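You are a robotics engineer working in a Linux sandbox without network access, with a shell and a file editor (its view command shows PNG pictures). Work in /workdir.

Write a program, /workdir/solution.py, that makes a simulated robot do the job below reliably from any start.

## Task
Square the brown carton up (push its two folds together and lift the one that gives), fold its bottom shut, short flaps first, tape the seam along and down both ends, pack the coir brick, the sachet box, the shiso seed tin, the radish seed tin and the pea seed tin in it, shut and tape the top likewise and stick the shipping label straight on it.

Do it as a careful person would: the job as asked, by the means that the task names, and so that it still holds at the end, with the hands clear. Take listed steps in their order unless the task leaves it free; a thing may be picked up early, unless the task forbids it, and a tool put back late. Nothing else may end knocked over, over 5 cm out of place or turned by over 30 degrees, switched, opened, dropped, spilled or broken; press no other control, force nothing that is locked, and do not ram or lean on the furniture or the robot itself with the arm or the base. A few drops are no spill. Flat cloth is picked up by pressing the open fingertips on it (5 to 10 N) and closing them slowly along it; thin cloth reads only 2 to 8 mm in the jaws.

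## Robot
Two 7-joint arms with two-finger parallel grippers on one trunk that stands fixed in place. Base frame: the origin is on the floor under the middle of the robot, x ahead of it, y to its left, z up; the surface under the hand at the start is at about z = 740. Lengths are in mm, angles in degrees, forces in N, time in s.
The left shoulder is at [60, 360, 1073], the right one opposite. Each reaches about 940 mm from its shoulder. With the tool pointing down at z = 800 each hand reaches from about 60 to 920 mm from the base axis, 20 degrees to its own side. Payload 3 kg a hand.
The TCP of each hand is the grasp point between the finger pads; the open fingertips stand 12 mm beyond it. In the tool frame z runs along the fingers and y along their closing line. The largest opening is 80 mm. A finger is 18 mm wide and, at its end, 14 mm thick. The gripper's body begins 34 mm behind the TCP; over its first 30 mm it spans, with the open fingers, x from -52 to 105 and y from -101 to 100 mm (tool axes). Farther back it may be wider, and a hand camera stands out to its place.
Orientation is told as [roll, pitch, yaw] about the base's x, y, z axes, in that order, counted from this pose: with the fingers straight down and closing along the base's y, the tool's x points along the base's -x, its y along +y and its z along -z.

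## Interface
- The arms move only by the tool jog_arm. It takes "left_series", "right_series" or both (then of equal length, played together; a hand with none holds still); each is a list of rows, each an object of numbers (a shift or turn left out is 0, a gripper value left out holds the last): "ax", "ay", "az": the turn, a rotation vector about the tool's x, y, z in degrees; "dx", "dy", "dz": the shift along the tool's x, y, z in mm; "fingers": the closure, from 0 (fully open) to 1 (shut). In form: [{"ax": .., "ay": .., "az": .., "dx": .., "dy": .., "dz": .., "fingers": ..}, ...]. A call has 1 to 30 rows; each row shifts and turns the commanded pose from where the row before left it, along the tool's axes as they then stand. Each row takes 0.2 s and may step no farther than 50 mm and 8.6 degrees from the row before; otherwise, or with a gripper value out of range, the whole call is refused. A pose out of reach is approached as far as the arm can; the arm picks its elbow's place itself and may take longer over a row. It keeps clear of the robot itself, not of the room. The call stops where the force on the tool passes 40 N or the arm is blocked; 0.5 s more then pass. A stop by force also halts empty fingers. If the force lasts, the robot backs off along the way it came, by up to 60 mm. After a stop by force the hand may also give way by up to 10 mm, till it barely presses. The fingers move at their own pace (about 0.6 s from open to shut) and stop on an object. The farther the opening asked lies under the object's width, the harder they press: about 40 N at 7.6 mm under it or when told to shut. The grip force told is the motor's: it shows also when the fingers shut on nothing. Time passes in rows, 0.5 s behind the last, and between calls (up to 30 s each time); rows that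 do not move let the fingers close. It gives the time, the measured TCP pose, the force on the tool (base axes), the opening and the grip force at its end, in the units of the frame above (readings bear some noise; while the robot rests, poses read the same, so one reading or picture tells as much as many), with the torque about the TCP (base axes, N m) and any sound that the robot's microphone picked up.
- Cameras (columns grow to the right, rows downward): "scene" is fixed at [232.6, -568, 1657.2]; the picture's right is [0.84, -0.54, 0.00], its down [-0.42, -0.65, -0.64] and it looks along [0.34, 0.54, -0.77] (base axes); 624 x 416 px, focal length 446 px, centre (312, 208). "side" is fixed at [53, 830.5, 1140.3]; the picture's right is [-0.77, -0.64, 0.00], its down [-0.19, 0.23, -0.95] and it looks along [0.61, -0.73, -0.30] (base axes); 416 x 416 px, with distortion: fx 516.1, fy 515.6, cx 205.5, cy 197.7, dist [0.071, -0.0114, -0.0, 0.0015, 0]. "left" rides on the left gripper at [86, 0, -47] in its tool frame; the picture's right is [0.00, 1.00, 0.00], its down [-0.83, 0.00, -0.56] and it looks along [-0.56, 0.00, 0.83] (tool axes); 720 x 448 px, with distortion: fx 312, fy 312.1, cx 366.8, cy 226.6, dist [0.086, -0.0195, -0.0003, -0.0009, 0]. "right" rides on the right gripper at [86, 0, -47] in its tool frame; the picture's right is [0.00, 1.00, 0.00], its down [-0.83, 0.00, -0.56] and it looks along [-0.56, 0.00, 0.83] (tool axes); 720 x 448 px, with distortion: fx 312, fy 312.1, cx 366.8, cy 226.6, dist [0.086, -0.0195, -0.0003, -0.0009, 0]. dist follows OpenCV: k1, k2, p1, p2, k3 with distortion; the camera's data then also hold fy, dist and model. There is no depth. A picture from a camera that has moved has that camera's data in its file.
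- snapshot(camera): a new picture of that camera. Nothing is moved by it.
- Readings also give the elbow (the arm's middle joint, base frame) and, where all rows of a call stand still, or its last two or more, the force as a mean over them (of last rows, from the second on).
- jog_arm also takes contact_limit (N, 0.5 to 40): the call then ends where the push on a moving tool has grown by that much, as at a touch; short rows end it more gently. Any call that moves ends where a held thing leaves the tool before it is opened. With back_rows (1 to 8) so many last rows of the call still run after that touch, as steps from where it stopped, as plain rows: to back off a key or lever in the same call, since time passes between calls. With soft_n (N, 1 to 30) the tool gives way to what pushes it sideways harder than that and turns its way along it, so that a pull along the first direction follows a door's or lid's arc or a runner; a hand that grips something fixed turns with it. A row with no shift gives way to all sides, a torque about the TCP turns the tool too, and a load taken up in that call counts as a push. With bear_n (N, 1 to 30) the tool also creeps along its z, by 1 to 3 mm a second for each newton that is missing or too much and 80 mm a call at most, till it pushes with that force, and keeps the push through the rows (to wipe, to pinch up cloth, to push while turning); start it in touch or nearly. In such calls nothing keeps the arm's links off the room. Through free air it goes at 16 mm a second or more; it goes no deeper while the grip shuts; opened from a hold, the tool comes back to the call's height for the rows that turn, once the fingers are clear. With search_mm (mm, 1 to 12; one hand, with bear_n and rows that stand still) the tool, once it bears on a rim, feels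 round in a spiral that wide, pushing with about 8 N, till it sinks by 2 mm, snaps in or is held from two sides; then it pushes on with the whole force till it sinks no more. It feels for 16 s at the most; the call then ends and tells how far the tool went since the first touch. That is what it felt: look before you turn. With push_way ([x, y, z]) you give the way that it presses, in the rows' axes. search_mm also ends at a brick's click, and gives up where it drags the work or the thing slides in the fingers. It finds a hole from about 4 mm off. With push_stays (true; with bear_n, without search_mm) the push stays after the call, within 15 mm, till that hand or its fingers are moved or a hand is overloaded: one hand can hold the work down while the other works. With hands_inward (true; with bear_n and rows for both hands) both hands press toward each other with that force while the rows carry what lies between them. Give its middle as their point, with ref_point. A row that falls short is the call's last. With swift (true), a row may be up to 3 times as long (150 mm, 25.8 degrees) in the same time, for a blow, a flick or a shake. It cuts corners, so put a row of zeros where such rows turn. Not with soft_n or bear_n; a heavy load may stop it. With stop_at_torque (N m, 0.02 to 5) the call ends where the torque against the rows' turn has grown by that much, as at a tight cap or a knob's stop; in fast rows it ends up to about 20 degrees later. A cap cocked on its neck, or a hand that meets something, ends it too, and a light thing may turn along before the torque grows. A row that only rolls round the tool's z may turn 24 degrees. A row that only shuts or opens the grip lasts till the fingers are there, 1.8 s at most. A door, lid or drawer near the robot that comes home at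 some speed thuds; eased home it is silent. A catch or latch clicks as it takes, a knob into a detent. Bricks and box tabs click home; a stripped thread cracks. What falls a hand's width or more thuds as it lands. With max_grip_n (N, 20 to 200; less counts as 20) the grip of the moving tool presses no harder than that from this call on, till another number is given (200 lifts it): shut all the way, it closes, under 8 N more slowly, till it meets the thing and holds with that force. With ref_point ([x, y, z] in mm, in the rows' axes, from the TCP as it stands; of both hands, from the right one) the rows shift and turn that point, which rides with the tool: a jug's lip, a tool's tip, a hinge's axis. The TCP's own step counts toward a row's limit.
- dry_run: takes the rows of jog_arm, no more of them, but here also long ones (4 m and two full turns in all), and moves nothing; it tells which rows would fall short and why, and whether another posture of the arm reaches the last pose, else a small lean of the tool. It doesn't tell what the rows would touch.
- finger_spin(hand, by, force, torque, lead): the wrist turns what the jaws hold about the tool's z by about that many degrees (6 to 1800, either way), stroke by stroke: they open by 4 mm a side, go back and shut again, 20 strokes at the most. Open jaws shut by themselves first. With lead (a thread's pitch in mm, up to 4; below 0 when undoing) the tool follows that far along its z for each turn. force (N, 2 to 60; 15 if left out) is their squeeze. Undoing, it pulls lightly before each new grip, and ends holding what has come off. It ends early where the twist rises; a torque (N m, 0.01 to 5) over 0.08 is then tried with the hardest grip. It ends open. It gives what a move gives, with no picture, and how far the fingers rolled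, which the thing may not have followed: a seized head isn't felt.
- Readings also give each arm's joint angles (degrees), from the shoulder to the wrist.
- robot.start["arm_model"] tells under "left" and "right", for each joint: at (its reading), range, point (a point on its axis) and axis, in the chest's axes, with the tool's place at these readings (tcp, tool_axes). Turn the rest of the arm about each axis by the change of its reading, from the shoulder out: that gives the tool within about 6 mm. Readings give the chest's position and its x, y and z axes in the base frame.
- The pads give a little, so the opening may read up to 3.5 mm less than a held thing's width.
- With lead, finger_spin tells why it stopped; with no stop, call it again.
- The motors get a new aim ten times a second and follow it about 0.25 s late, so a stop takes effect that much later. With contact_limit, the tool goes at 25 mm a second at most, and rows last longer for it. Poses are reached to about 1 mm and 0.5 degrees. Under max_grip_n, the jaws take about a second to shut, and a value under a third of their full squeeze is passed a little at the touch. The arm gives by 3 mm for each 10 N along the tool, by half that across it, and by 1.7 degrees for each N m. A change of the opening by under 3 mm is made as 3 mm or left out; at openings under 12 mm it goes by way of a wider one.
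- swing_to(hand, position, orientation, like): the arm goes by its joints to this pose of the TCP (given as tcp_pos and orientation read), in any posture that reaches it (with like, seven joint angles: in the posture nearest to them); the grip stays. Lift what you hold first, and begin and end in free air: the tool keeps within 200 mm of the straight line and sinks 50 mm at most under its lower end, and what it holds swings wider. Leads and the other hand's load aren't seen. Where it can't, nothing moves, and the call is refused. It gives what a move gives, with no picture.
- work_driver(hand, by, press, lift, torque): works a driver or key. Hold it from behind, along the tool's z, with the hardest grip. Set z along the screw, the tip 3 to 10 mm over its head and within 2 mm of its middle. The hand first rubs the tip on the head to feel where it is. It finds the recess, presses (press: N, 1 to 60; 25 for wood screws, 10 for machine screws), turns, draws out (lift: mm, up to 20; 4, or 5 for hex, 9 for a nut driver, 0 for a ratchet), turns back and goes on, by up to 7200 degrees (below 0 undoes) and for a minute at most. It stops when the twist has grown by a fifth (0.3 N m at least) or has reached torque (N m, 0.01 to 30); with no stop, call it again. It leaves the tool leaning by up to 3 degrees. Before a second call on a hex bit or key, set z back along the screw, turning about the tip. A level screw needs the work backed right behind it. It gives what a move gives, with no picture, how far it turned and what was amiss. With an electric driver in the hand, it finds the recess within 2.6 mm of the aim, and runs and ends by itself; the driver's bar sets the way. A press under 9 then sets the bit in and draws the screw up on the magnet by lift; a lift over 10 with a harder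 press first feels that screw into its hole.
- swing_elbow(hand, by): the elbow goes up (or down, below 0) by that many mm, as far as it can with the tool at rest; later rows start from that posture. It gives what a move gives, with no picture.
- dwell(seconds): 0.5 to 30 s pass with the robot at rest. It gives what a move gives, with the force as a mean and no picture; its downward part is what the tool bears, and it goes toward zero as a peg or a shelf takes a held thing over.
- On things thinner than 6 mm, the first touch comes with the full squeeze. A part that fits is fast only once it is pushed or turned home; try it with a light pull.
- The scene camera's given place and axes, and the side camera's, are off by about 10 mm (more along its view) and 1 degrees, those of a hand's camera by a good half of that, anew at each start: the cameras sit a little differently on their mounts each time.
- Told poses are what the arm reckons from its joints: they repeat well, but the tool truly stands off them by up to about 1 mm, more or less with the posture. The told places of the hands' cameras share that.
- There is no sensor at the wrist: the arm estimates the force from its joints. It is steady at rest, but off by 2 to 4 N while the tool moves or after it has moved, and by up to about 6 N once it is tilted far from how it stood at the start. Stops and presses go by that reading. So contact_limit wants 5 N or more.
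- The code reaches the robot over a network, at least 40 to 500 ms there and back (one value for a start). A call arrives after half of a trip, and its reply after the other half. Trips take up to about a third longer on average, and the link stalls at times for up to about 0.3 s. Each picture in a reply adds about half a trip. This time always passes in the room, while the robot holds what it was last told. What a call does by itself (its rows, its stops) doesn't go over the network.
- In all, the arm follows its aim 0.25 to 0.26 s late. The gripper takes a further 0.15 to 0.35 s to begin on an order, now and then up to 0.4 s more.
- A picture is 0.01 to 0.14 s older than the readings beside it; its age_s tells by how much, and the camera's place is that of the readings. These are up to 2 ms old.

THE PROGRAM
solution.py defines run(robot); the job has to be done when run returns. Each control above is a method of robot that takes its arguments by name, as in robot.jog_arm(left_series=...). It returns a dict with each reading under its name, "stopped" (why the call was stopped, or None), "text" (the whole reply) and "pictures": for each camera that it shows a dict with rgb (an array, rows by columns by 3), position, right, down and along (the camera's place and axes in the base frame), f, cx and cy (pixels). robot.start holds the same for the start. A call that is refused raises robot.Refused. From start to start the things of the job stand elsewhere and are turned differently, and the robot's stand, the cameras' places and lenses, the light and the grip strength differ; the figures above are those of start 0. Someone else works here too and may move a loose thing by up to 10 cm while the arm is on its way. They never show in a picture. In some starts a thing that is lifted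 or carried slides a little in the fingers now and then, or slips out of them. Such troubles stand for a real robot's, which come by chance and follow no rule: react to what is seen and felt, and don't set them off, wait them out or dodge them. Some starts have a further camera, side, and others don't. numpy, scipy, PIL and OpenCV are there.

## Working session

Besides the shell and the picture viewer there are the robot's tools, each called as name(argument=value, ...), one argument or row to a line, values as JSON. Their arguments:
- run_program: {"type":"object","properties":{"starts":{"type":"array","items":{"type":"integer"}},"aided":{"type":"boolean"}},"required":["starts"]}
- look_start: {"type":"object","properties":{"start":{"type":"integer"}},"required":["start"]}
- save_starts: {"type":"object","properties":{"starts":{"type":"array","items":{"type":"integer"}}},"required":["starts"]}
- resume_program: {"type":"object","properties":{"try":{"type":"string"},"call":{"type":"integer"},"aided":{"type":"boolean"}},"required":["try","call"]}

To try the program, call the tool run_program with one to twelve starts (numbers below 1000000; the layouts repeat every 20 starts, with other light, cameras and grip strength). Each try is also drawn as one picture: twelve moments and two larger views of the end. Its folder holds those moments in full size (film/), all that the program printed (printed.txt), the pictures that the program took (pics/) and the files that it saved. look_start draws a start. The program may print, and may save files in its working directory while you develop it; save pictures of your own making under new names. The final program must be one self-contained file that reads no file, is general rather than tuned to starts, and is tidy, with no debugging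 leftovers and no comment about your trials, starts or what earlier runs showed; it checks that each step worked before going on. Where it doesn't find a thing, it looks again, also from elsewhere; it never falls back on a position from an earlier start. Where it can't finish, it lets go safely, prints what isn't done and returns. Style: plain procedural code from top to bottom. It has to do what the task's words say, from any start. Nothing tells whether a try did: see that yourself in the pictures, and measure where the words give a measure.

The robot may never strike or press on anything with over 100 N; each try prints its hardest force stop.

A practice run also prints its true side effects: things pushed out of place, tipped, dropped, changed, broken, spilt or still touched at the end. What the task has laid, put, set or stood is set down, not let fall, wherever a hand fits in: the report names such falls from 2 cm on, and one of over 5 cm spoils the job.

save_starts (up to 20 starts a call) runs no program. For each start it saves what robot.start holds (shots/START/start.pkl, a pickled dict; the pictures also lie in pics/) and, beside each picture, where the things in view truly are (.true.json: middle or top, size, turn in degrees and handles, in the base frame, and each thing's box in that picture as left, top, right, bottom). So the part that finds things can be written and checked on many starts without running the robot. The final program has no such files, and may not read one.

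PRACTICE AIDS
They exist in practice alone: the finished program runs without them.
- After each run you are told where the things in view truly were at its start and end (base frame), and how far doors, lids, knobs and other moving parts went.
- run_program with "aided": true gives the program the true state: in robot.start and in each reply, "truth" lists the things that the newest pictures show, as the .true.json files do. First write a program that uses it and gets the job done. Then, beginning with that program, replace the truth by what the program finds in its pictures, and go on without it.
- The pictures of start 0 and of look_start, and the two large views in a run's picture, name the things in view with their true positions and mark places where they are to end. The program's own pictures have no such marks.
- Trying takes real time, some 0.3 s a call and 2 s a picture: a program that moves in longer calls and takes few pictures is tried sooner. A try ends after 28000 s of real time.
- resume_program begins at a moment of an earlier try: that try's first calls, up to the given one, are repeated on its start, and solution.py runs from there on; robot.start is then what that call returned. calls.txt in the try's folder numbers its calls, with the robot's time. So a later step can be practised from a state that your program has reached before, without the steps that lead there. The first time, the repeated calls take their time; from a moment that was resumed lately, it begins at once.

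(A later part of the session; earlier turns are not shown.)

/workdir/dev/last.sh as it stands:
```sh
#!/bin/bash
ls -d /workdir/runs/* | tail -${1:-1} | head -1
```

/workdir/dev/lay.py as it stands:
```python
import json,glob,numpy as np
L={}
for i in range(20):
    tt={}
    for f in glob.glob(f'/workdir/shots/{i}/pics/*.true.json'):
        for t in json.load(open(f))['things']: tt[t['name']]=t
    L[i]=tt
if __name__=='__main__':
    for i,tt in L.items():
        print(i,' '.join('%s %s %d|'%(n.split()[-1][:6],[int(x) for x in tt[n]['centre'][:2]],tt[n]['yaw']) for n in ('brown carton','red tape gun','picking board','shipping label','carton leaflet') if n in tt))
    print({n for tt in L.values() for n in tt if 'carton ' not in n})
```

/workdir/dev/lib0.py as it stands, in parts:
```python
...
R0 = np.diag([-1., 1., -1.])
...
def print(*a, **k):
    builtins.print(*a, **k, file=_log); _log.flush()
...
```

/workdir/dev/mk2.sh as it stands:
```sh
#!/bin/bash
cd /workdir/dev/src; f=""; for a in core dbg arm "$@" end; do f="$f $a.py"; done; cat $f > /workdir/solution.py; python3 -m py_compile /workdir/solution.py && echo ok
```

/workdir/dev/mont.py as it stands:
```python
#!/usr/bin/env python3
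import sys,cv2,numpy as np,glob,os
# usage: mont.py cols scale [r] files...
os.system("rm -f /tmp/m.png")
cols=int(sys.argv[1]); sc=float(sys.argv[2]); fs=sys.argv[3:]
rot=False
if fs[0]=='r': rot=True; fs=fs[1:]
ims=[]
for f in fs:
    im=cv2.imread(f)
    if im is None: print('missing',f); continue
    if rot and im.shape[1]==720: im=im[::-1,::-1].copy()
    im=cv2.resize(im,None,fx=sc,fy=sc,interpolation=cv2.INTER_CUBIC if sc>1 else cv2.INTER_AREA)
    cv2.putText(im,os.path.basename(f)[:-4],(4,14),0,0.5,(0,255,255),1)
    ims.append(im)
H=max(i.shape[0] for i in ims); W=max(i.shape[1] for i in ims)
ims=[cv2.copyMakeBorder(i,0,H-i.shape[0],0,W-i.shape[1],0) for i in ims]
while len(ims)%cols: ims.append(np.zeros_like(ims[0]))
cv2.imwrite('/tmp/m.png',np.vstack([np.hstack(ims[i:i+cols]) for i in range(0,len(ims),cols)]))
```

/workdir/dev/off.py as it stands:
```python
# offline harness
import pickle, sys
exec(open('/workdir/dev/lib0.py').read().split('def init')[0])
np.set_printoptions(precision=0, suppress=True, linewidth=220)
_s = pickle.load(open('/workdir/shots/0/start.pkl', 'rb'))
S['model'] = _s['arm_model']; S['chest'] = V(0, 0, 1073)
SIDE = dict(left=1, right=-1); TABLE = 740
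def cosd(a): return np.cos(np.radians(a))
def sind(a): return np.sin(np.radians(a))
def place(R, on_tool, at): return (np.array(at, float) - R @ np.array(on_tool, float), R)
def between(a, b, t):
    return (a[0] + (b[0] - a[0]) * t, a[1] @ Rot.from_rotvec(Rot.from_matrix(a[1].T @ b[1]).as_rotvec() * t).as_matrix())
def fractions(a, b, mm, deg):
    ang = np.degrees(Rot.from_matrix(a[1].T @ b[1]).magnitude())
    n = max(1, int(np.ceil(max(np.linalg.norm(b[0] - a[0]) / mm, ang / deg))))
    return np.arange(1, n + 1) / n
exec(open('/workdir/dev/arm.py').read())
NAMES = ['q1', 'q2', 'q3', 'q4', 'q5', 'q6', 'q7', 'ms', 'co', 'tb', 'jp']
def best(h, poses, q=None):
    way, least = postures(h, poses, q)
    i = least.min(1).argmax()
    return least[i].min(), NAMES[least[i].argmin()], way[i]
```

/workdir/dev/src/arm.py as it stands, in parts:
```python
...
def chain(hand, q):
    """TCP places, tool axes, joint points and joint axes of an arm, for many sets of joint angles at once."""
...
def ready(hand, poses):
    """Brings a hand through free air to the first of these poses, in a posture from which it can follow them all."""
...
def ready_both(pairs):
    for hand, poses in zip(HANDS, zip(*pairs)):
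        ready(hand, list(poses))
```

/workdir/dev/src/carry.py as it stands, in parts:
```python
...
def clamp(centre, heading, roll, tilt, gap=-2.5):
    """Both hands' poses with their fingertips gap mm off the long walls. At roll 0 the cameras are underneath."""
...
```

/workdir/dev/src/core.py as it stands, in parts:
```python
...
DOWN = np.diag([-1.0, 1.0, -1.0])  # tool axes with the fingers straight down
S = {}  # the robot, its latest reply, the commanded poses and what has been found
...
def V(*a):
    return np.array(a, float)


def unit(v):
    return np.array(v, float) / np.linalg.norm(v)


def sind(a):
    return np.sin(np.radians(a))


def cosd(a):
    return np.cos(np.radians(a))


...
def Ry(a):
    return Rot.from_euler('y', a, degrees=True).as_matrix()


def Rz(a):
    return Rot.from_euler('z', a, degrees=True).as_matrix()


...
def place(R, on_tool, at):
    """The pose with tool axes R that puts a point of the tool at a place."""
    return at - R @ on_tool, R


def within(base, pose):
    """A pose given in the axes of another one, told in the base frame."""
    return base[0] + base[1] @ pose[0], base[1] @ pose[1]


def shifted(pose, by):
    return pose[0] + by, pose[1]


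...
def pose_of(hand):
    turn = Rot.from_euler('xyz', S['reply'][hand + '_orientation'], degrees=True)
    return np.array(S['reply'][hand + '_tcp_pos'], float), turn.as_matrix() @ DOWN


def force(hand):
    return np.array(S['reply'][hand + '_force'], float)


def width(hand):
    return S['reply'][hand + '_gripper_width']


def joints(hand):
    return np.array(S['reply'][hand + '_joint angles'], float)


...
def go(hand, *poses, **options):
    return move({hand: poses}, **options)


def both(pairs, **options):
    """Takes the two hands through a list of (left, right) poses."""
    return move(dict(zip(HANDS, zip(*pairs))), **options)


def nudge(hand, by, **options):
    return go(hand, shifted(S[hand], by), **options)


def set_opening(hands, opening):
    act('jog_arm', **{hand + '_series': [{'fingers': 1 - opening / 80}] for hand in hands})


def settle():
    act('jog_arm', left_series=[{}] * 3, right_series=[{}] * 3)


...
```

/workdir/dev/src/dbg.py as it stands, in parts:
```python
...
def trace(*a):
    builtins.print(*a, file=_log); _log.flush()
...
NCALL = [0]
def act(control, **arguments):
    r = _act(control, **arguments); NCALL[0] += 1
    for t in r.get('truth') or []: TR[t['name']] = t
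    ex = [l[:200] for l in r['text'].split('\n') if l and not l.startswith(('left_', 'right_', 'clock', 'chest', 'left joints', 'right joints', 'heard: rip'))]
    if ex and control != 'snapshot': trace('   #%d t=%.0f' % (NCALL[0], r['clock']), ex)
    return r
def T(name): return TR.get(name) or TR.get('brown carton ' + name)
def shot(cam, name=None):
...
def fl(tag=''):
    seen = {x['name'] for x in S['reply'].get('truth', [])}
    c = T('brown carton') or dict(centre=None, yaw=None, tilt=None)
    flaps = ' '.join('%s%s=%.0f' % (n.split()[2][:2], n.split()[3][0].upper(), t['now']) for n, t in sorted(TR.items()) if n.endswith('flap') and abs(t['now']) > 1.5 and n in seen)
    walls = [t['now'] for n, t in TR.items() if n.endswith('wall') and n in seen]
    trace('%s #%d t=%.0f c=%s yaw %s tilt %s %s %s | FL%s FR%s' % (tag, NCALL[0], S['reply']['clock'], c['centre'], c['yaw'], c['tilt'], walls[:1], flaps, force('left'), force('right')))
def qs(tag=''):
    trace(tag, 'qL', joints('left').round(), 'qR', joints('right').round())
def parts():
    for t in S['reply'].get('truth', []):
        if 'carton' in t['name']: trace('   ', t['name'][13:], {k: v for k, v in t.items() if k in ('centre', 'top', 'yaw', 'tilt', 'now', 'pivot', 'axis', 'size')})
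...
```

```bash
cd /workdir/dev; d=$(./last.sh); echo $d; cat $d/log.txt | cut -c1-260; cat $d/printed.txt | tail -5; tail -1 $d/calls.txt | cut -c1-80
```

```text
/workdir/runs/048_start16
start #1 t=71 c=[556.0, 180.0, 870.0] yaw -180.0 tilt 90 [89.8]  | FL[0.6 5.4 0. ] FR[-0.5 -5.4  2.5]
 qL [ -4.  40.  -0. 114.  86.  92.  26.] qR [-18.  54.  42. 108.  84.  57.  26.]
gap -2.5 #4 t=75 c=[558.0, 180.0, 898.0] yaw -180.0 tilt 90 [89.8]  | FL[ 0.8 10.4 -2. ] FR[ -2.1 -11.    0.7]
  later #6 t=92 c=[558.0, 180.0, 898.0] yaw -180.0 tilt 90 [89.8]  | FL[ 0.5 10.3 -1.6] FR[ -2.1 -10.8   0.6]
gap -1.5 #9 t=95 c=[557.0, 180.0, 898.0] yaw -180.0 tilt 90 [89.8]  | FL[ 0.5  8.2 -1.7] FR[-1.9 -9.2  0.5]
  later #11 t=111 c=[557.0, 180.0, 898.0] yaw -180.0 tilt 90 [89.8]  | FL[ 0.6  8.6 -1.5] FR[-2.1 -9.2  0.5]
gap -3.5 #14 t=114 c=[558.0, 180.0, 897.0] yaw -180.0 tilt 90 [89.9]  | FL[ 0.1 11.9 -1.4] FR[ -1.9 -12.7   1.3]
  later #16 t=131 c=[558.0, 180.0, 897.0] yaw -180.0 tilt 90 [89.9]  | FL[-0.1 11.8 -1.4] FR[ -1.9 -12.7   1.2]
gap -5 #19 t=134 c=[558.0, 180.0, 897.0] yaw -180.0 tilt 90 [90.0]  | FL[-0.2 13.8 -1.2] FR[ -1.1 -14.9   1.4]
  later #21 t=150 c=[558.0, 180.0, 897.0] yaw -180.0 tilt 90 [90.0]  | FL[-0.2 14.  -1.2] FR[ -1.2 -14.8   1.4]
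gap -7 #24 t=153 c=[558.0, 180.0, 897.0] yaw -180.0 tilt 90 [89.7]  | FL[-0.2 17.7 -1.1] FR[ -0.7 -18.2   1.8]
  later #26 t=170 c=[558.0, 180.0, 897.0] yaw -180.0 tilt 90 [89.7]  | FL[-0.1 17.5 -1.2] FR[ -0.7 -18.3   1.7]
gap -2.5 #29 t=173 c=[558.0, 180.0, 898.0] yaw -180.0 tilt 90 [90.1]  | FL[ 0.3  9.6 -1.3] FR[ -1.2 -10.5   1.6]
  later #31 t=189 c=[558.0, 180.0, 898.0] yaw -180.0 tilt 90 [90.1]  | FL[ 0.2  9.7 -1.3] FR[ -1.4 -10.3   1.5]
tilt 3 #34 t=193 c=[558.0, 180.0, 898.0] yaw -180.0 tilt 90 [89.8]  | FL[ 0.7  9.3 -1.4] FR[-1.  -9.5  2. ]
  later #36 t=204 c=[558.0, 180.0, 898.0] yaw -180.0 tilt 90 [89.8]  | FL[ 1.   9.3 -1.6] FR[-1.  -9.5  2.1]
tilt 6 #39 t=207 c=[558.0, 180.0, 898.0] yaw -180.0 tilt 90 [90.1]  | FL[ 0.7  9.9 -1.5] FR[-0.1 -9.3  1.3]
  later #41 t=218 c=[558.0, 180.0, 898.0] yaw -180.0 tilt 90 [90.1]  | FL[ 0.7  9.9 -1.4] FR[-0.1 -9.3  1.2]
tilt 10 #44 t=222 c=[557.0, 180.0, 898.0] yaw 180.0 tilt 90 [89.3]  | FL[ 1.   9.9 -0.8] FR[  0.1 -10.    2. ]
  later #46 t=233 c=[557.0, 180.0, 898.0] yaw 180.0 tilt 90 [89.3]  | FL[ 0.9  9.9 -0.8] FR[  0.  -10.    2.1]
tilt 15 #49 t=237 c=[557.0, 180.0, 897.0] yaw -180.0 tilt 90 [89.7]  | FL[ 1.7 10.6 -1.5] FR[ -1.  -10.1   1.8]
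  later #51 t=248 c=[557.0, 180.0, 897.0] yaw -180.0 tilt 90 [89.7]  | FL[ 1.4 10.7 -1.5] FR[ -0.8 -10.1   1.8]
tilt 20 #54 t=252 c=[605.0, 174.0, 866.0] yaw 180.0 tilt 90 [112.3]  | FL[ 0.1  1.1 -1. ] FR[-0.4 -0.1  2.5]
  later #56 t=264 c=[605.0, 174.0, 866.0] yaw 180.0 tilt 90 [112.3]  | FL[ 0.1  1.2 -1. ] FR[-0.4 -0.1  2.5]
93 263.9 s snapshot
```

```bash
cd /workdir/dev/src; cat > t2.py <<'EOF'
def trial():
    shot('side'); fl('start'); qs()
    c = V(554, 90, 875)
    pre = [clamp(c + V(0, 0, 180), 0, 0, 42, 90), clamp(c, 0, 0, 42, 20)]
    ready_both(pre + [clamp(c, 0, 0, 10)]); qs('ready')
    both(pre, opening=64)
    for t in (42, 30, 20, 10):
        both([clamp(c, 0, 0, t, 15)])
        both([clamp(c, 0, 0, t, -4)], mm=4); settle(); shot('side'); fl('clamped %d' % t)
        both([clamp(c + V(0, 0, 15), 0, 0, t, -4)], mm=4); settle(); shot('side'); fl('  lifted')
        act('dwell', seconds=10); shot('side'); fl('  later')
        both([clamp(c, 0, 0, t, -4)], mm=4); settle(); shot('side'); fl('  down')
        both([clamp(c, 0, 0, t, 15)], mm=5)
EOF
../mk2.sh carry t2
```

```text
ok
```

resume_program(
  try="028_start16",
  call=135,
  aided=true,
)

```text
start 16: the program ran to its end; ended at 339 s after 56 calls; force stops 0; side effects: none; picture: runs/049_start16/film.png
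truly, at the start (base frame, mm): brown carton middle [560.0, 105.0, 742.0], turned -90.0 degrees; coir brick middle [514.0, 429.0, 763.0], turned 44.0 degrees; brown carton inside top [515.0, 105.0, 818.0], turned -90.0 degrees; sachet box middle [606.0, 323.0, 761.0], turned 37.0 degrees; shiso seed tin middle [691.0, 368.0, 766.0], turned 33.0 degrees; radish seed tin middle [631.0, 438.0, 766.0], turned 43.0 degrees; pea seed tin middle [571.0, 507.0, 766.0], turned 53.0 degrees; shipping label middle [622.0, -400.0, 815.0], turned -90.0 degrees; brown carton back bottom flap middle [471.0, -45.0, 751.0], turned to 0.0 degrees (shut 90.0, open 0.0); brown carton right bottom flap middle [475.0, -80.0, 744.0], turned to -0.0 degrees (shut 90.0, open 0.0); brown carton back wall middle [560.0, -45.0, 751.0], turned to 178.0 degrees (shut 90.0, open 0.0); brown carton right wall middle [560.0, -80.0, 744.0], turned to 2.0 degrees (shut 90.0, open 0.0); picking board middle [595.0, 406.0, 743.0], turned 41.0 degrees; brown carton back top flap middle [649.0, -45.0, 751.0], turned to 0.0 degrees (shut 90.0, open 0.0); brown carton right top flap middle [645.0, -80.0, 744.0], turned to -0.0 degrees (shut 90.0, open 0.0); brown carton front bottom flap middle [471.0, 105.0, 742.0], turned to 0.0 degrees (shut 90.0, open 0.0)
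truly, at the end (base frame, mm): brown carton middle [557.0, 166.0, 866.0], turned -180.0 degrees; coir brick middle [514.0, 429.0, 763.0], turned 44.0 degrees; sachet box middle [606.0, 323.0, 761.0], turned 37.0 degrees; shiso seed tin middle [691.0, 368.0, 766.0], turned 33.0 degrees; radish seed tin middle [631.0, 438.0, 766.0], turned 43.0 degrees; pea seed tin middle [571.0, 507.0, 766.0], turned 53.0 degrees; shipping label middle [622.0, -400.0, 815.0], turned -90.0 degrees; brown carton back wall middle [551.0, 13.0, 866.0], turned to 92.6 degrees (shut 90.0, open 0.0); brown carton back bottom flap middle [551.0, 39.0, 945.0], turned to 42.8 degrees (shut 90.0, open 0.0); brown carton front bottom flap middle [557.0, 140.0, 945.0], turned to 43.9 degrees (shut 90.0, open 0.0); brown carton front top flap middle [557.0, 166.0, 778.0], turned to 0.6 degrees (shut 90.0, open 0.0); brown carton back top flap middle [551.0, 13.0, 778.0], turned to 0.8 degrees (shut 90.0, open 0.0); brown carton right bottom flap middle [480.0, 88.0, 912.0], turned to 91.3 degrees (shut 90.0, open 0.0); brown carton left bottom flap middle [628.0, 91.0, 913.0], turned to 90.5 degrees (shut 90.0, open 0.0); brown carton right wall middle [442.0, 89.0, 866.0], turned to 87.4 degrees (shut 90.0, open 0.0); brown carton left wall middle [666.0, 90.0, 866.0], turned to 87.4 degrees (shut 90.0, open 0.0)
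truly, parts that move: brown carton back bottom flap turns from 90 (shut) to 0 (open) degrees: 0 at the start, -89.9 to 83.6 on the way, 42.8 at the end; brown carton right bottom flap turns from 90 (shut) to 0 (open) degrees: -0 at the start, -0 to 157.5 on the way, 91.3 at the end; brown carton back wall turns from 90 (shut) to 0 (open) degrees: 178 at the start, 45 to 178 on the way, 92.6 at the end; brown carton right wall turns from 90 (shut) to 0 (open) degrees: 2 at the start, 2 to 135 on the way, 87.4 at the end; brown carton back top flap turns from 90 (shut) to 0 (open) degrees: 0 at the start, -0.2 to 1 on the way, 0.8 at the end; brown carton right top flap turns from 90 (shut) to 0 (open) degrees: -0 at the start, -0 to 1.3 on the way, 1.3 at the end; brown carton front bottom flap turns from 90 (shut) to 0 (open) degrees: 0 at the start, -90.2 to 84.9 on the way, 43.9 at the end; brown carton left wall turns from 90 (shut) to 0 (open) degrees: 2 at the start, 2 to 135 on the way, 87.4 at the end
```

```bash
cd /workdir/dev; d=$(./last.sh); echo $d; cat $d/log.txt | cut -c1-260; cat $d/printed.txt | tail -5; tail -1 $d/calls.txt | cut -c1-80
```

```text
/workdir/runs/049_start16
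start #1 t=229 c=[557.0, 167.0, 866.0] yaw -180.0 tilt 90 [92.6] baB=43 frB=44 leB=90 riB=92 | FL[ 1.3 -0.4 -0.4] FR[-0.5  1.   0.5]
 qL [-86.  38. 106. 127. -23.  59. -58.] qR [ -4.   3.  34. 116.  17.  53. -70.]
ready left direct 4 best 22
swung [-85.8  37.6 106.1 127.  -22.6  59.4 -57.6] -> [-98.1  35.8 100.6 133.4  16.4  51.6 -96.3] like [-98.7  33.4 100.9 133.2  19.3  52.2 -98.4] leeway 22
ready qL [-98.  36. 101. 133.  16.  52. -96.] qR [ -10.   -1.   28.  128.   61.   55. -111.]
clamped 42 #8 t=240 c=[557.0, 166.0, 866.0] yaw -180.0 tilt 90 [92.6] baB=43 frB=44 leB=90 riB=91 | FL[ 1.   7.8 -1.3] FR[-1.4 -7.2  2. ]
  lifted #11 t=244 c=[557.0, 167.0, 866.0] yaw 180.0 tilt 90 [92.6] baB=43 frB=44 leB=90 riB=91 | FL[ 0.3  7.1 -1.4] FR[-0.9 -8.1  0.5]
  later #13 t=255 c=[557.0, 167.0, 866.0] yaw 180.0 tilt 90 [92.6] baB=43 frB=44 leB=90 riB=91 | FL[ 0.3  7.2 -1.5] FR[-0.9 -8.1  0.6]
  down #16 t=259 c=[557.0, 166.0, 866.0] yaw -180.0 tilt 90 [92.6] baB=43 frB=44 leB=90 riB=91 | FL[0.8 6.4 1.5] FR[-0.7 -7.4  1.2]
clamped 30 #21 t=266 c=[557.0, 166.0, 866.0] yaw -180.0 tilt 90 [92.6] baB=43 frB=44 leB=90 riB=91 | FL[ 0.8  7.8 -1.5] FR[-0.8 -7.7  2.8]
  lifted #24 t=270 c=[557.0, 166.0, 866.0] yaw -180.0 tilt 90 [92.6] baB=43 frB=44 leB=90 riB=91 | FL[ 1.5  7.6 -1.2] FR[ 0.5 -7.5  1.6]
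  later #26 t=281 c=[557.0, 166.0, 866.0] yaw -180.0 tilt 90 [92.6] baB=43 frB=44 leB=90 riB=91 | FL[ 1.4  7.7 -1.3] FR[ 0.4 -7.4  1.6]
  down #29 t=285 c=[557.0, 166.0, 866.0] yaw -180.0 tilt 90 [92.6] baB=43 frB=44 leB=90 riB=91 | FL[1.3 7.9 0.5] FR[-0.9 -8.3  3.4]
clamped 20 #34 t=292 c=[558.0, 167.0, 866.0] yaw -180.0 tilt 90 [92.6] baB=43 frB=44 leB=90 riB=91 | FL[0.5 7.8 0.2] FR[ 0.9 -7.9  2.6]
  lifted #37 t=296 c=[558.0, 166.0, 866.0] yaw -180.0 tilt 90 [92.6] baB=43 frB=44 leB=90 riB=91 | FL[ 0.5  6.8 -1. ] FR[-1.  -6.8  1.8]
  later #39 t=307 c=[558.0, 166.0, 866.0] yaw -180.0 tilt 90 [92.6] baB=43 frB=44 leB=90 riB=91 | FL[ 0.6  6.8 -1.1] FR[-1.  -6.7  1.7]
  down #42 t=311 c=[558.0, 167.0, 866.0] yaw -180.0 tilt 90 [92.6] baB=43 frB=44 leB=90 riB=91 | FL[0.2 6.3 1.3] FR[ 0.2 -7.5  1.9]
clamped 10 #47 t=318 c=[558.0, 166.0, 866.0] yaw -180.0 tilt 90 [92.6] baB=43 frB=44 leB=90 riB=91 | FL[0.1 8.2 2. ] FR[-1.1 -7.4  4.7]
  lifted #50 t=321 c=[559.0, 166.0, 881.0] yaw -180.0 tilt 90 [92.6] baB=43 frB=44 leB=90 riB=91 | FL[ 0.4  6.7 -2.6] FR[ 0.5 -6.8  0.9]
  later #52 t=333 c=[559.0, 166.0, 881.0] yaw -180.0 tilt 90 [92.6] baB=43 frB=44 leB=90 riB=91 | FL[ 0.6  6.9 -2.7] FR[ 0.4 -6.8  0.9]
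  down #55 t=336 c=[558.0, 167.0, 867.0] yaw -180.0 tilt 90 [92.6] baB=43 frB=44 leB=90 riB=91 | FL[-1.1  8.1  0.3] FR[-0.9 -8.1  3.9]
191 338.6 s jog_arm
```

```bash
cd /workdir/dev; cat > k7.py <<'EOF'
from off import *
ROLLER = V(141, -50, 0)
Gv = np.column_stack([V(0, 0, -1), V(1, 0, 0), V(0, -1, 0)])
def gp(g,o,psi,x,z,lean):
    G=Rz(psi)@Ry(-lean)@Gv
    return (V(*o,0)+Rz(psi)@V(x,0,z)+G@(V(g[0],-18,0)-ROLLER), G@Ry(-g[1])@Rz(180)@R0)
from multiprocessing import Pool
def job(a):
    y,psi=a; s='y %4d psi %d: '%a; l0,l1=-55,56
    for x in (440,480,520,560,600,640):
      rs=[]
      for top in (919,847):
        P=[gp((-95,45),(x,y),psi,*a) for a in ((126,top-40,l0),(126,top,l0),(100,top+12,-20),(-60,top+12,10),(-114,top+12,40),(-126,top-10,l1),(-126,top-55,l1))]
        rs.append(best('right',P)[:2])
      s+=' %3.0f/%s'%min(rs)
    return s
with Pool(2) as p:
    for s in p.map(job,[(y,psi) for y in (-80,-20,40,100) for psi in (-30,-38,-46,-54,-62)]): print(s)
EOF
OMP_NUM_THREADS=1 python3 k7.py; python3 - <<'EOF'
import sys; sys.path.insert(0,'/workdir/dev')
from lay import L
for i in range(20):
    d=L[i]; f=lambda n,k='centre': d.get(n,{}).get(k)
    print(i, 'carton', f('brown carton'), f('brown carton','yaw'), 'label', f('shipping label'), 'gun', f('red tape gun'), 'board', f('picking board'), f('picking board','yaw'))
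EOF
```

```text
y  -80 psi -30:   12/q4  16/q2  19/ms -99/jp -99/jp -99/jp
y  -80 psi -38:   15/q4  18/q4  20/q4  16/q2 -99/jp -99/jp
y  -80 psi -46:   16/q4  15/q2  23/q4  25/q2  20/q2 -99/jp
y  -80 psi -54:   14/q2  20/q4  24/q4  26/jp  25/jp  25/q2
y  -80 psi -62:   10/co  19/q4  24/q4  26/jp  19/q3  28/jp
y  -20 psi -30:   17/q2  20/q2  17/ms -99/jp -99/jp -99/jp
y  -20 psi -38:   19/ms  21/q2  24/q2  17/q2 -99/jp -99/jp
y  -20 psi -46:    2/co  10/co  21/co  25/jp  23/jp  25/jp
y  -20 psi -54:  -11/co   2/co  17/co  22/jp  26/jp  34/jp
y  -20 psi -62:  -11/co   2/co  13/co  18/q2  27/jp  35/jp
y   40 psi -30:   14/co  18/q1   9/q1 -99/jp -99/jp -99/jp
y   40 psi -38:   -7/co  -2/co   8/co  21/co -99/jp -99/jp
y   40 psi -46:  -26/co -15/co  -1/co  16/co  33/q2  28/q2
y   40 psi -54:  -33/co -16/co   0/co  13/co  28/co  38/q6
y   40 psi -62:  -34/co -22/co  -6/co  11/co  28/co  37/q6
y  100 psi -30:  -16/co  -9/co  -1/co -99/jp -99/jp -99/jp
y  100 psi -38:  -37/co -28/co -15/co   1/co -99/jp -99/jp
y  100 psi -46:  -50/co -34/co -16/co   3/co  17/co  26/q2
y  100 psi -54:  -44/co -36/co -22/co  -5/co  12/co  29/co
y  100 psi -62:  -57/co -39/co -21/co  -2/co  16/co  16/q2
0 carton [589.0, 55.0, 742.0] -93.0 label [639.0, -457.0, 815.0] gun None board [626.0, 369.0, 743.0] 32.0
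1 carton [456.0, 78.0, 742.0] -90.0 label [512.0, -456.0, 815.0] gun None board [534.0, 398.0, 743.0] -81.0
2 carton [405.0, 29.0, 742.0] -69.0 label [523.0, -452.0, 815.0] gun [500.0, -290.0, 769.0] board [527.0, 363.0, 743.0] -156.0
3 carton [587.0, 50.0, 742.0] -88.0 label [662.0, -518.0, 815.0] gun None board None None
4 carton [483.0, 106.0, 742.0] -70.0 label [533.0, -408.0, 815.0] gun None board None None
5 carton [425.0, 116.0, 742.0] -59.0 label [483.0, -409.0, 815.0] gun [498.0, -236.0, 769.0] board [502.0, 422.0, 743.0] 74.0
6 carton [610.0, 135.0, 742.0] -86.0 label [649.0, -406.0, 815.0] gun None board [641.0, 431.0, 743.0] 7.0
7 carton [410.0, 105.0, 742.0] -90.0 label [472.0, -400.0, 815.0] gun None board [465.0, 443.0, 743.0] 73.0
8 carton [560.0, 5.0, 742.0] -90.0 label [622.0, -500.0, 815.0] gun None board [557.0, 309.0, 743.0] -90.0
9 carton [460.0, -45.0, 742.0] -90.0 label [522.0, -550.0, 815.0] gun None board None None
10 carton [648.0, 204.0, 742.0] -78.0 label [700.0, -362.0, 815.0] gun [620.0, -154.0, 769.0] board None None
11 carton [582.0, 53.0, 742.0] -95.0 label [660.0, -506.0, 815.0] gun [607.0, -323.0, 769.0] board [645.0, 305.0, 743.0] 95.0
12 carton [537.0, -24.0, 742.0] -80.0 label [622.0, -550.0, 815.0] gun None board [635.0, 309.0, 743.0] -39.0
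13 carton [401.0, 47.0, 742.0] -98.0 label [488.0, -461.0, 815.0] gun None board [471.0, 361.0, 743.0] 31.0
14 carton [580.0, 84.0, 742.0] -65.0 label [672.0, -456.0, 815.0] gun None board [625.0, 401.0, 743.0] 29.0
15 carton [503.0, 77.0, 742.0] -94.0 label [621.0, -471.0, 815.0] gun None board [616.0, 399.0, 743.0] -171.0
16 carton [560.0, 105.0, 742.0] -90.0 label [622.0, -400.0, 815.0] gun None board [595.0, 406.0, 743.0] 41.0
17 carton None None label [550.0, -454.0, 815.0] gun [490.0, -287.0, 769.0] board [466.0, 354.0, 743.0] -170.0
18 carton [545.0, 11.0, 742.0] -68.0 label [621.0, -508.0, 815.0] gun [601.0, -327.0, 769.0] board None None
19 carton [481.0, 61.0, 742.0] -89.0 label [572.0, -450.0, 815.0] gun None board [574.0, 374.0, 743.0] 41.0
```

```bash
cd /workdir/dev/src; cat > tape.py <<'EOF'


# ---------------------------------------------------------------- taping

ROLLER = V(141, -50, 0)  # in the gun's axes: x from the handle to the head, z up as it lies on the table
GRIP = (V(-102, -18, 7), Ry(-45) @ Rz(180) @ DOWN)
UPRIGHT = np.column_stack([V(0, 0, -1), V(1, 0, 0), V(0, -1, 0)])
HALF = 113.75


def gun_at(box, x, z, lean, y=0):
    """The right hand's pose with the gun's roller at a place of the carton's frame, the handle leaning ahead."""
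    G = Ry(-lean) @ UPRIGHT
    return within(box, within((V(x, y, z) - G @ ROLLER, G), S['grip']))


def on_seam(box, top, s, press, lean):
    """The gun's pose s mm along the tape's track, counted from the top of the first end wall."""
    r, bend = 12 - press, np.pi * 6
    first, second = np.clip(s / bend, 0, 1) * 90, np.clip((s - bend - 2 * HALF) / bend, 0, 1) * 90
    x = HALF - np.clip(s - bend, 0, 2 * HALF) + r * cosd(first + second)
    z = top + min(s, 0) - max(s - 2 * bend - 2 * HALF, 0) + r * sind(first + second)
    return gun_at(box, x, z, lean)
EOF
cat >> dbg.py <<'EOF'
def gb(tag, box):
    p, R = pose_of('right'); G = R @ S['grip'][1].T
    roller = box[1].T @ (p + G @ (ROLLER - S['grip'][0]) - box[0])
    g = T('red tape gun'); seen = any(x['name'] == 'red tape gun' for x in S['reply'].get('truth', []))
    off = S['grip'][0] + G.T @ (np.array(g['centre']) - p) if seen else None
    c = T('brown carton'); heard = [l for l in S['reply']['text'].split('\n') if 'heard' in l]
    trace(tag, '#%d roller' % NCALL[0], roller, 'F', box[1].T @ force('right'), 'Ty %.2f' % (box[1].T @ S['reply']['right_torque'])[1], 'w', width('right'), 'gun', off, 'FL', box[1].T @ force('left'), c['centre'], c['yaw'], heard or '')
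EOF
cat > t3.py <<'EOF'
def trial():
    shot('side'); fl('start'); qs()
    H = -50
    c, spot = V(555, 90, 866), V(555, -35, 866)
    way = [clamp(c, 0, 0, 42, 0.5)] + [clamp(spot, h, 0, 42, 0.5) for h in np.linspace(0, H, 11)]
    pre = [clamp(c + V(0, 0, 180), 0, 0, 42, 90), clamp(c, 0, 0, 42, 20)]
    both(pre[:1], opening=80)
    ready_both(pre + way); qs('ready')
    both(pre)
    both(way[:1], mm=5); both(way[1:2], mm=10); shot('side'); fl('slid')
    both(way[2:], mm=10, deg=3); shot('side'); fl('turned'); qs()
    both([clamp(spot, H, 0, 42, -3)], mm=3); settle(); fl('squeezed')
    both([clamp(spot, H, 0, 42, 20)], mm=8); both([clamp(spot + V(0, 0, 220), H, 0, 60, 80)]); shot('side'); parts()
    box = (V(555, -35, 0), Rz(H)); top = 918.75
    S['grip'] = GRIP
    gun = (V(605, -251, 769), Rz(10))
    pick = within(gun, GRIP)
    way = [shifted(pick, V(-30, 0, 300)), shifted(pick, V(0, 0, 40)), pick, shifted(pick, V(-30, 0, 300)), gun_at(box, 150, top + 60, -50), on_seam(box, top, -45, 0, -55), on_seam(box, top, 0, 0, -55), on_seam(box, top, 30, 0, -20), on_seam(box, top, 200, 0, 15), on_seam(box, top, 245, 0, 40), on_seam(box, top, 265, 0, 65), on_seam(box, top, 315, 0, 65)]
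    hold = within(box, place(Ry(-20) @ DOWN, V(9, 0, 12), V(-75, 0, 1040)))
    go('left', shifted(S['left'], V(-100, 200, 50)))
    ready('right', way); qs('ready')
    go('right', way[1], opening=48)
    trace(go('right', pick, mm=5, contact_limit=6), pose_of('right')[0], pick[0])
    set_opening(['right'], 0); settle(); shot('right', 'g0'); gb('gripped', box)
    nudge('right', V(0, 0, 30), mm=10); gb('lifted', box)
    go('right', *way[3:5], mm=25, deg=6); shot('side', 's0'); gb('over', box); qs()
    ready('left', [hold, shifted(hold, V(0, 0, -130))]); qs()
    go('left', shifted(hold, V(0, 0, 965 - 1040)), opening=64, mm=15)
    go('left', shifted(hold, V(0, 0, 912 - 1040)), mm=5); settle(); shot('side', 's1'); fl('held')
    go('right', on_seam(box, top, -45, -15, -55), mm=15); settle(); gb('near', box); shot('scene', 'c0'); qs()
EOF
../mk2.sh carry tape t3
```

```text
ok
```

resume_program(
  try="049_start16",
  call=191,
  aided=true,
)

```text
start 16: the program ran to its end; ended at 369 s after 20 calls; force stops 1, the hardest at 40 N; side effects: none; picture: runs/050_start16/film.png
truly, at the start (base frame, mm): brown carton middle [560.0, 105.0, 742.0], turned -90.0 degrees; coir brick middle [514.0, 429.0, 763.0], turned 44.0 degrees; brown carton inside top [515.0, 105.0, 818.0], turned -90.0 degrees; sachet box middle [606.0, 323.0, 761.0], turned 37.0 degrees; shiso seed tin middle [691.0, 368.0, 766.0], turned 33.0 degrees; radish seed tin middle [631.0, 438.0, 766.0], turned 43.0 degrees; pea seed tin middle [571.0, 507.0, 766.0], turned 53.0 degrees; shipping label middle [622.0, -400.0, 815.0], turned -90.0 degrees; brown carton back bottom flap middle [471.0, -45.0, 751.0], turned to 0.0 degrees (shut 90.0, open 0.0); brown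 carton right bottom flap middle [475.0, -80.0, 744.0], turned to -0.0 degrees (shut 90.0, open 0.0); brown carton back wall middle [560.0, -45.0, 751.0], turned to 178.0 degrees (shut 90.0, open 0.0); brown carton right wall middle [560.0, -80.0, 744.0], turned to 2.0 degrees (shut 90.0, open 0.0); picking board middle [595.0, 406.0, 743.0], turned 41.0 degrees; brown carton back top flap middle [649.0, -45.0, 751.0], turned to 0.0 degrees (shut 90.0, open 0.0); brown carton right top flap middle [645.0, -80.0, 744.0], turned to -0.0 degrees (shut 90.0, open 0.0); brown carton front bottom flap middle [471.0, 105.0, 742.0], turned to 0.0 degrees (shut 90.0, open 0.0)
truly, at the end (base frame, mm): brown carton middle [614.0, 13.0, 866.0], turned 130.0 degrees; coir brick middle [514.0, 429.0, 763.0], turned 44.0 degrees; sachet box middle [606.0, 323.0, 761.0], turned 37.0 degrees; shiso seed tin middle [691.0, 368.0, 766.0], turned 33.0 degrees; radish seed tin middle [631.0, 438.0, 766.0], turned 43.0 degrees; pea seed tin middle [571.0, 507.0, 766.0], turned 53.0 degrees; shipping label middle [622.0, -400.0, 815.0], turned -90.0 degrees; brown carton back bottom flap middle [516.0, -69.0, 945.0], turned to 42.7 degrees (shut 90.0, open 0.0); brown carton back wall middle [496.0, -85.0, 866.0], turned to 90.3 degrees (shut 90.0, open 0.0); brown carton right bottom flap middle [508.0, 20.0, 912.0], turned to 91.2 degrees (shut 90.0, open 0.0); brown carton left bottom flap middle [603.0, -92.0, 913.0], turned to 90.3 degrees (shut 90.0, open 0.0); brown carton front bottom flap middle [594.0, -4.0, 945.0], turned to 43.9 degrees (shut 90.0, open 0.0); brown carton right wall middle [483.0, 50.0, 866.0], turned to 89.7 degrees (shut 90.0, open 0.0); brown carton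 left wall middle [627.0, -122.0, 866.0], turned to 89.7 degrees (shut 90.0, open 0.0); brown carton back top flap middle [496.0, -85.0, 778.0], turned to 0.3 degrees (shut 90.0, open 0.0); brown carton right top flap middle [484.0, 49.0, 782.0], turned to 1.1 degrees (shut 90.0, open 0.0)
truly, parts that move: brown carton back bottom flap turns from 90 (shut) to 0 (open) degrees: 0 at the start, 0 to 43 on the way, 42.7 at the end; brown carton right bottom flap turns from 90 (shut) to 0 (open) degrees: -0 at the start, -0 to 91.5 on the way, 91.2 at the end; brown carton back wall turns from 90 (shut) to 0 (open) degrees: 178 at the start, 90 to 178 on the way, 90.3 at the end; brown carton right wall turns from 90 (shut) to 0 (open) degrees: 2 at the start, 2 to 89.7 on the way, 89.7 at the end; brown carton back top flap turns from 90 (shut) to 0 (open) degrees: 0 at the start, 0 to 0.9 on the way, 0.3 at the end; brown carton right top flap turns from 90 (shut) to 0 (open) degrees: -0 at the start, -0 to 1.3 on the way, 1.1 at the end; brown carton front bottom flap turns from 90 (shut) to 0 (open) degrees: 0 at the start, 0 to 44.1 on the way, 43.9 at the end; brown carton front top flap turns from 90 (shut) to 0 (open) degrees: 0.7 at the start, 0.4 to 0.7 on the way, 0.4 at the end
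```

```bash
cd /workdir/dev; d=$(./last.sh); echo $d; cat $d/log.txt | cut -c1-260; cat $d/printed.txt | tail -5; tail -1 $d/calls.txt | cut -c1-80
```

```text
/workdir/runs/050_start16
start #1 t=339 c=[557.0, 166.0, 866.0] yaw -180.0 tilt 90 [92.6] baB=43 frB=44 riB=91 | FL[ 0.1 -0.8  0. ] FR[0.1 0.8 2.5]
 qL [ -73.   74.   69.  133.   19.   35. -121.] qR [ -18.   39.   39.  121.   88.   54. -155.]
ready right direct -6 best 21
swung [ -19.3   -0.1   37.3  128.2   61.3   53.6 -111.7] -> [ -78.8  -38.1   83.8  126.5   88.    85.8 -119.5] like [ -79.5  -42.2   82.8  126.4   90.1   89.3 -119.3] leeway 21
ready qL [-96.  37.  99. 134.  14.  50. -96.] qR [ -79.  -38.   84.  126.   88.   86. -120.]
slid #8 t=352 c=[557.0, 43.0, 866.0] yaw -180.0 tilt 90 [92.6] baB=43 frB=44 | FL[ 0.1  1.  -1.2] FR[0.5 0.9 2. ]
turned #10 t=358 c=[612.0, 16.0, 866.0] yaw 132.0 tilt 90 [90.2] baB=43 frB=44 | FL[ 0.6 -1.   0.2] FR[0.3 2.2 2.8]
 qL [ -17.   64.   54.   80.   -5.   76. -113.] qR [ -63.  -44.  105.  147.  143.   39. -113.]
squeezed #12 t=361 c=[615.0, 14.0, 866.0] yaw 130.0 tilt 90 [90.0] baB=43 frB=44 | FL[4.  1.6 0.2] FR[-4.3 -1.5  2.6]
     {'centre': [614.0, 13.0, 866.0], 'size': [220.0, 101.0, 4.0], 'yaw': 130.0, 'tilt': 90}
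    inside {'top': [556.0, -36.0, 911.0], 'size': [208.0, 138.0], 'yaw': 130.0}
    front bottom flap {'centre': [594.0, -4.0, 945.0], 'axis': [0.64, -0.77, 0.0], 'pivot': [614.0, 13.0, 917.0], 'now': 43.9}
    back bottom flap {'centre': [516.0, -69.0, 945.0], 'axis': [-0.64, 0.77, 0.0], 'pivot': [496.0, -85.0, 917.0], 'now': 42.7}
    back wall {'centre': [496.0, -85.0, 866.0], 'axis': [0.0, 0.0, 1.0], 'pivot': [427.0, 0.0, 866.0], 'now': 90.3}
    right wall {'centre': [483.0, 50.0, 866.0], 'axis': [0.0, 0.0, 1.0], 'pivot': [542.0, 96.0, 866.0], 'now': 89.7}
    front top flap {'centre': [614.0, 13.0, 778.0], 'axis': [-0.64, 0.77, 0.0], 'pivot': [614.0, 13.0, 816.0], 'now': 0.4}
    back top flap {'centre': [496.0, -85.0, 778.0], 'axis': [0.64, -0.77, 0.0], 'pivot': [496.0, -85.0, 816.0], 'now': 0.3}
    right top flap {'centre': [484.0, 49.0, 782.0], 'axis': [-0.77, -0.64, 0.0], 'pivot': [483.0, 50.0, 820.0], 'now': 1.1}
   #16 t=367 ['the left wrist leant on something, up to 9 N', 'stops so far: 1, the hardest at 40 N', 'stopped in row 5 (left hand): the force on the tool passed its limit at 40 N (the readings are from after the stop); the commanded pose is now the measured o
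TROUBLE stopped in row 5 (left hand): the force on the tool passed its limit at 40 N (the readings are from after the stop); the commanded pose is now the measured one
 qL [ -38.   32.   62.   86.   -1.   93. -117.] qR [-20. -53.  47. 155.  62.  51. -53.]
 #16 t=367 c=[614.0, 13.0, 866.0] yaw 130.0 tilt 90 [90.3] baB=43 frB=44 | FL[ 1.6 -1.3  2.9] FR[-0.1  0.3  0.9]
left [ 629.7  190.3 1124.6] [0.2, -30.2, -140.0]
right [ 423.1 -144.7 1097.5] [-0.2, -29.8, 40.2]
211 369.0 s snapshot
```

```bash
cd /workdir/dev; d=$(./last.sh); ./mont.py 3 1 $d/stop_side.png $d/stop_scene.png $d/stop_left.png ../start0/pics/000_side.png; ls $d/film
```

```text
00_227s.png
01_240s.png
02_255s.png
03_255s.png
04_270s.png
05_285s.png
06_307s.png
07_333s.png
08_352s.png
09_352s.png
10_368s.png
11_369s.png
```

View /tmp/m.png

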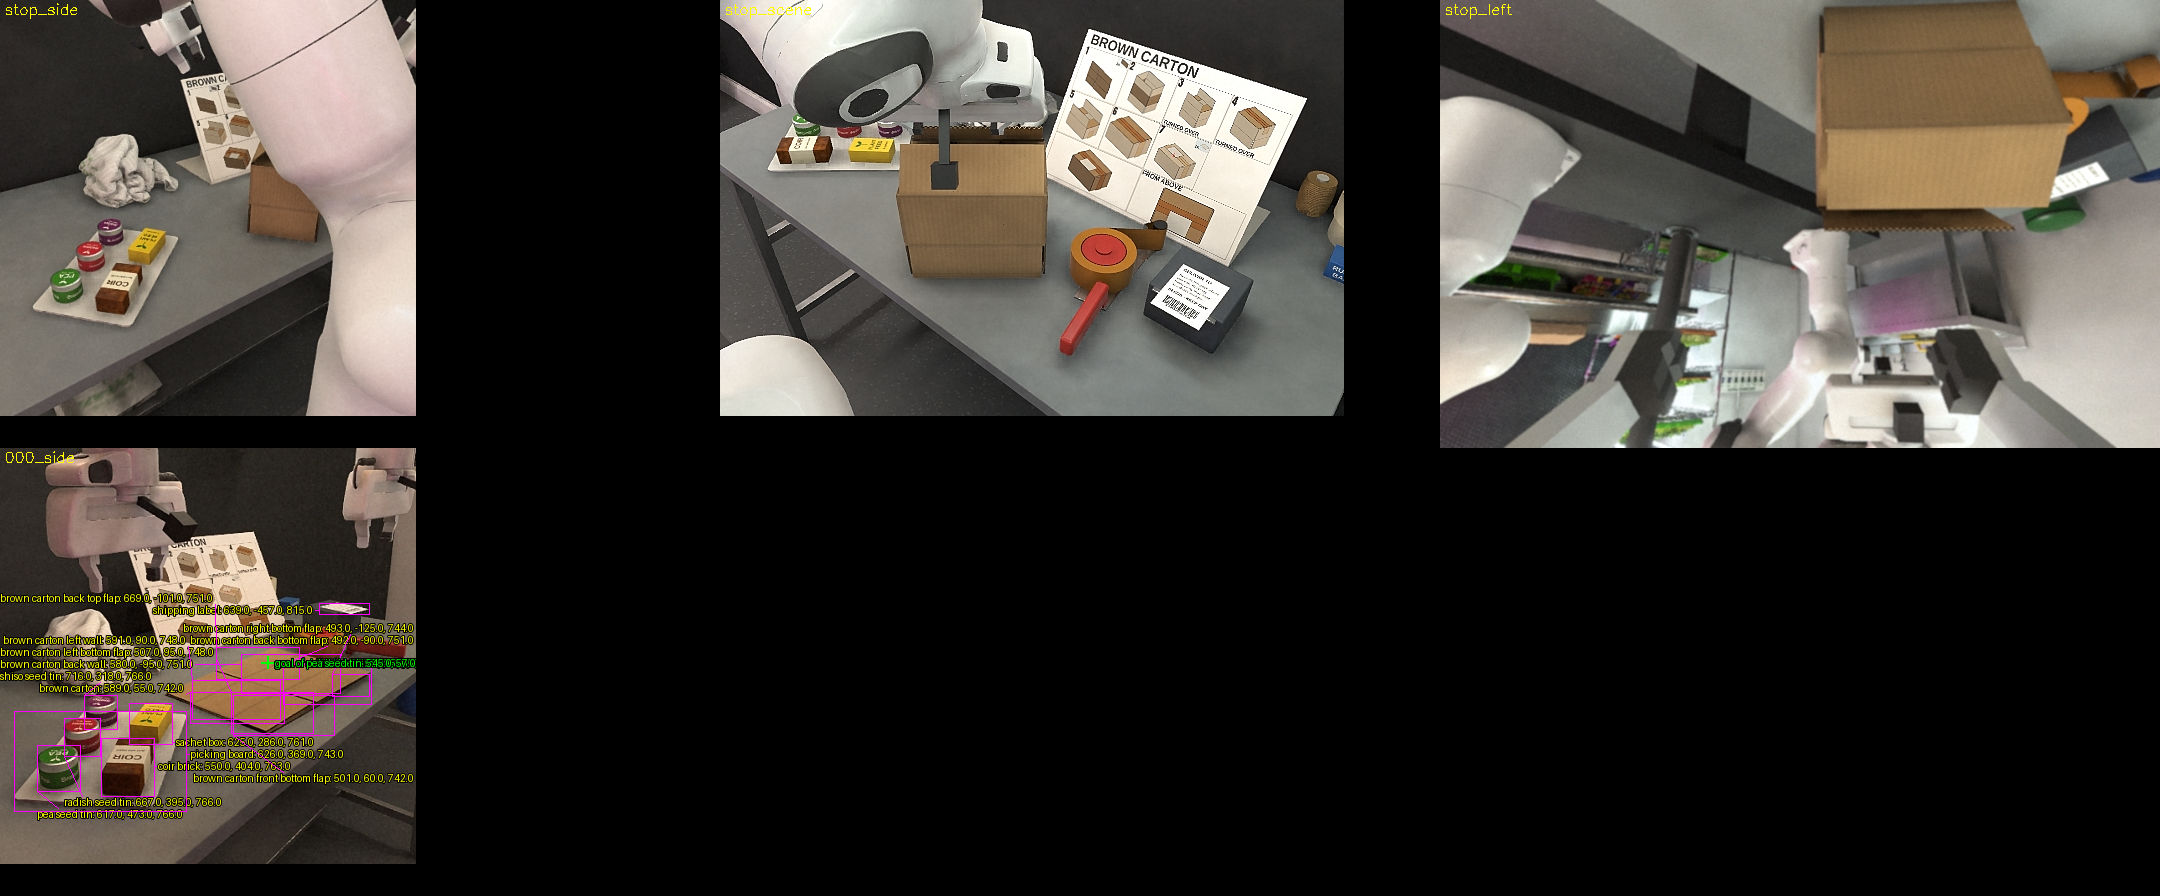

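```bash
cd /workdir/dev/src; cat >> dbg.py <<'EOF'
def cam_pose(cam_pos, target, x):
    along = unit(np.array(target, float) - cam_pos)
    down = -np.array(x, float); down = unit(down - along * down.dot(along))
    C = np.column_stack([np.cross(down, along), down, along])
    Ct = np.column_stack([[0, 1, 0], unit([-0.827, 0, -0.562]), unit([-0.562, 0, 0.827])])
    R = C @ Ct.T
    return (np.array(cam_pos, float) - R @ V(86, 0, -47), R)
EOF
cat > t4.py <<'EOF'
def trial():
    for i, p in enumerate((V(450, -450, 1200), V(500, -350, 1050))):
        ready('right', [cam_pose(p, V(720, 260, 1300), V(0, 0, -1))]); shot('right', 'u%d' % i)
    print(chain('left', joints('left')[None])[2], pose_of('left'))
EOF
../mk2.sh carry tape t4
```

```text
ok
```

resume_program(
  try="050_start16",
  call=207,
  aided=true,
)

```text
start 16: the program ran to its end; ended at 373 s after 4 calls; force stops 1, the hardest at 40 N; side effects: none; picture: runs/051_start16/film.png
truly, at the start (base frame, mm): brown carton middle [560.0, 105.0, 742.0], turned -90.0 degrees; coir brick middle [514.0, 429.0, 763.0], turned 44.0 degrees; brown carton inside top [515.0, 105.0, 818.0], turned -90.0 degrees; sachet box middle [606.0, 323.0, 761.0], turned 37.0 degrees; shiso seed tin middle [691.0, 368.0, 766.0], turned 33.0 degrees; radish seed tin middle [631.0, 438.0, 766.0], turned 43.0 degrees; pea seed tin middle [571.0, 507.0, 766.0], turned 53.0 degrees; shipping label middle [622.0, -400.0, 815.0], turned -90.0 degrees; brown carton back bottom flap middle [471.0, -45.0, 751.0], turned to 0.0 degrees (shut 90.0, open 0.0); brown carton right bottom flap middle [475.0, -80.0, 744.0], turned to -0.0 degrees (shut 90.0, open 0.0); brown carton back wall middle [560.0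, -45.0, 751.0], turned to 178.0 degrees (shut 90.0, open 0.0); brown carton right wall middle [560.0, -80.0, 744.0], turned to 2.0 degrees (shut 90.0, open 0.0); picking board middle [595.0, 406.0, 743.0], turned 41.0 degrees; brown carton back top flap middle [649.0, -45.0, 751.0], turned to 0.0 degrees (shut 90.0, open 0.0); brown carton right top flap middle [645.0, -80.0, 744.0], turned to -0.0 degrees (shut 90.0, open 0.0); brown carton front bottom flap middle [471.0, 105.0, 742.0], turned to 0.0 degrees (shut 90.0, open 0.0)
truly, at the end (base frame, mm): brown carton middle [614.0, 13.0, 866.0], turned 130.0 degrees; coir brick middle [514.0, 429.0, 763.0], turned 44.0 degrees; sachet box middle [606.0, 323.0, 761.0], turned 37.0 degrees; shiso seed tin middle [691.0, 368.0, 766.0], turned 33.0 degrees; radish seed tin middle [631.0, 438.0, 766.0], turned 43.0 degrees; pea seed tin middle [571.0, 507.0, 766.0], turned 53.0 degrees; shipping label middle [622.0, -400.0, 815.0], turned -90.0 degrees; brown carton front bottom flap middle [594.0, -4.0, 945.0], turned to 43.9 degrees (shut 90.0, open 0.0); brown carton back bottom flap middle [516.0, -69.0, 945.0], turned to 42.7 degrees (shut 90.0, open 0.0); brown carton right bottom flap middle [508.0, 20.0, 912.0], turned to 91.2 degrees (shut 90.0, open 0.0); brown carton left bottom flap middle [603.0, -92.0, 913.0], turned to 90.3 degrees (shut 90.0, open 0.0); brown carton left wall middle [627.0, -122.0, 866.0], turned to 89.7 degrees (shut 90.0, open 0.0); brown carton right wall middle [483.0, 50.0, 866.0], turned to 89.7 degrees (shut 90.0, open 0.0); brown carton back wall middle [496.0, -85.0, 866.0], turned to 90.3 degrees (shut 90.0, open 0.0); red tape gun middle [606.0, -253.0, 769.0], turned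 10.0 degrees; label feeder middle [655.0, -400.0, 777.0], turned -90.0 degrees
truly, parts that move: brown carton back bottom flap turns from 90 (shut) to 0 (open) degrees: 0 at the start, 0 to 42.8 on the way, 42.7 at the end; brown carton right bottom flap turns from 90 (shut) to 0 (open) degrees: -0 at the start, -0 to 91.3 on the way, 91.2 at the end; brown carton back wall turns from 90 (shut) to 0 (open) degrees: 178 at the start, 90 to 178 on the way, 90.3 at the end; brown carton right wall turns from 90 (shut) to 0 (open) degrees: 2 at the start, 2 to 90 on the way, 89.7 at the end; brown carton back top flap turns from 90 (shut) to 0 (open) degrees: 0 at the start, 0 to 0.8 on the way, 0.3 at the end; brown carton right top flap turns from 90 (shut) to 0 (open) degrees: -0 at the start, -0 to 1.2 on the way, 1.1 at the end; brown carton front bottom flap turns from 90 (shut) to 0 (open) degrees: 0 at the start, 0 to 43.9 on the way, 43.9 at the end; brown carton front top flap turns from 90 (shut) to 0 (open) degrees: 0.6 at the start, 0.4 to 0.6 on the way, 0.4 at the end
[[[  60.3  359.8 1073. ]
  [  60.3  359.8 1073. ]
  [ 190.5  462.2 1342.2]
  [ 261.6  425.9 1321.6]
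  [ 632.3  296.  1322.8]
  [ 632.3  296.  1322.8]
  [ 668.2  223.2 1210.5]]] (array([ 629.1,  190.3, 1124.6]), array([[ 0.7,  0.6, -0.4],
       [ 0.6, -0.8, -0.3],
       [-0.5,  0. , -0.9]]))
```

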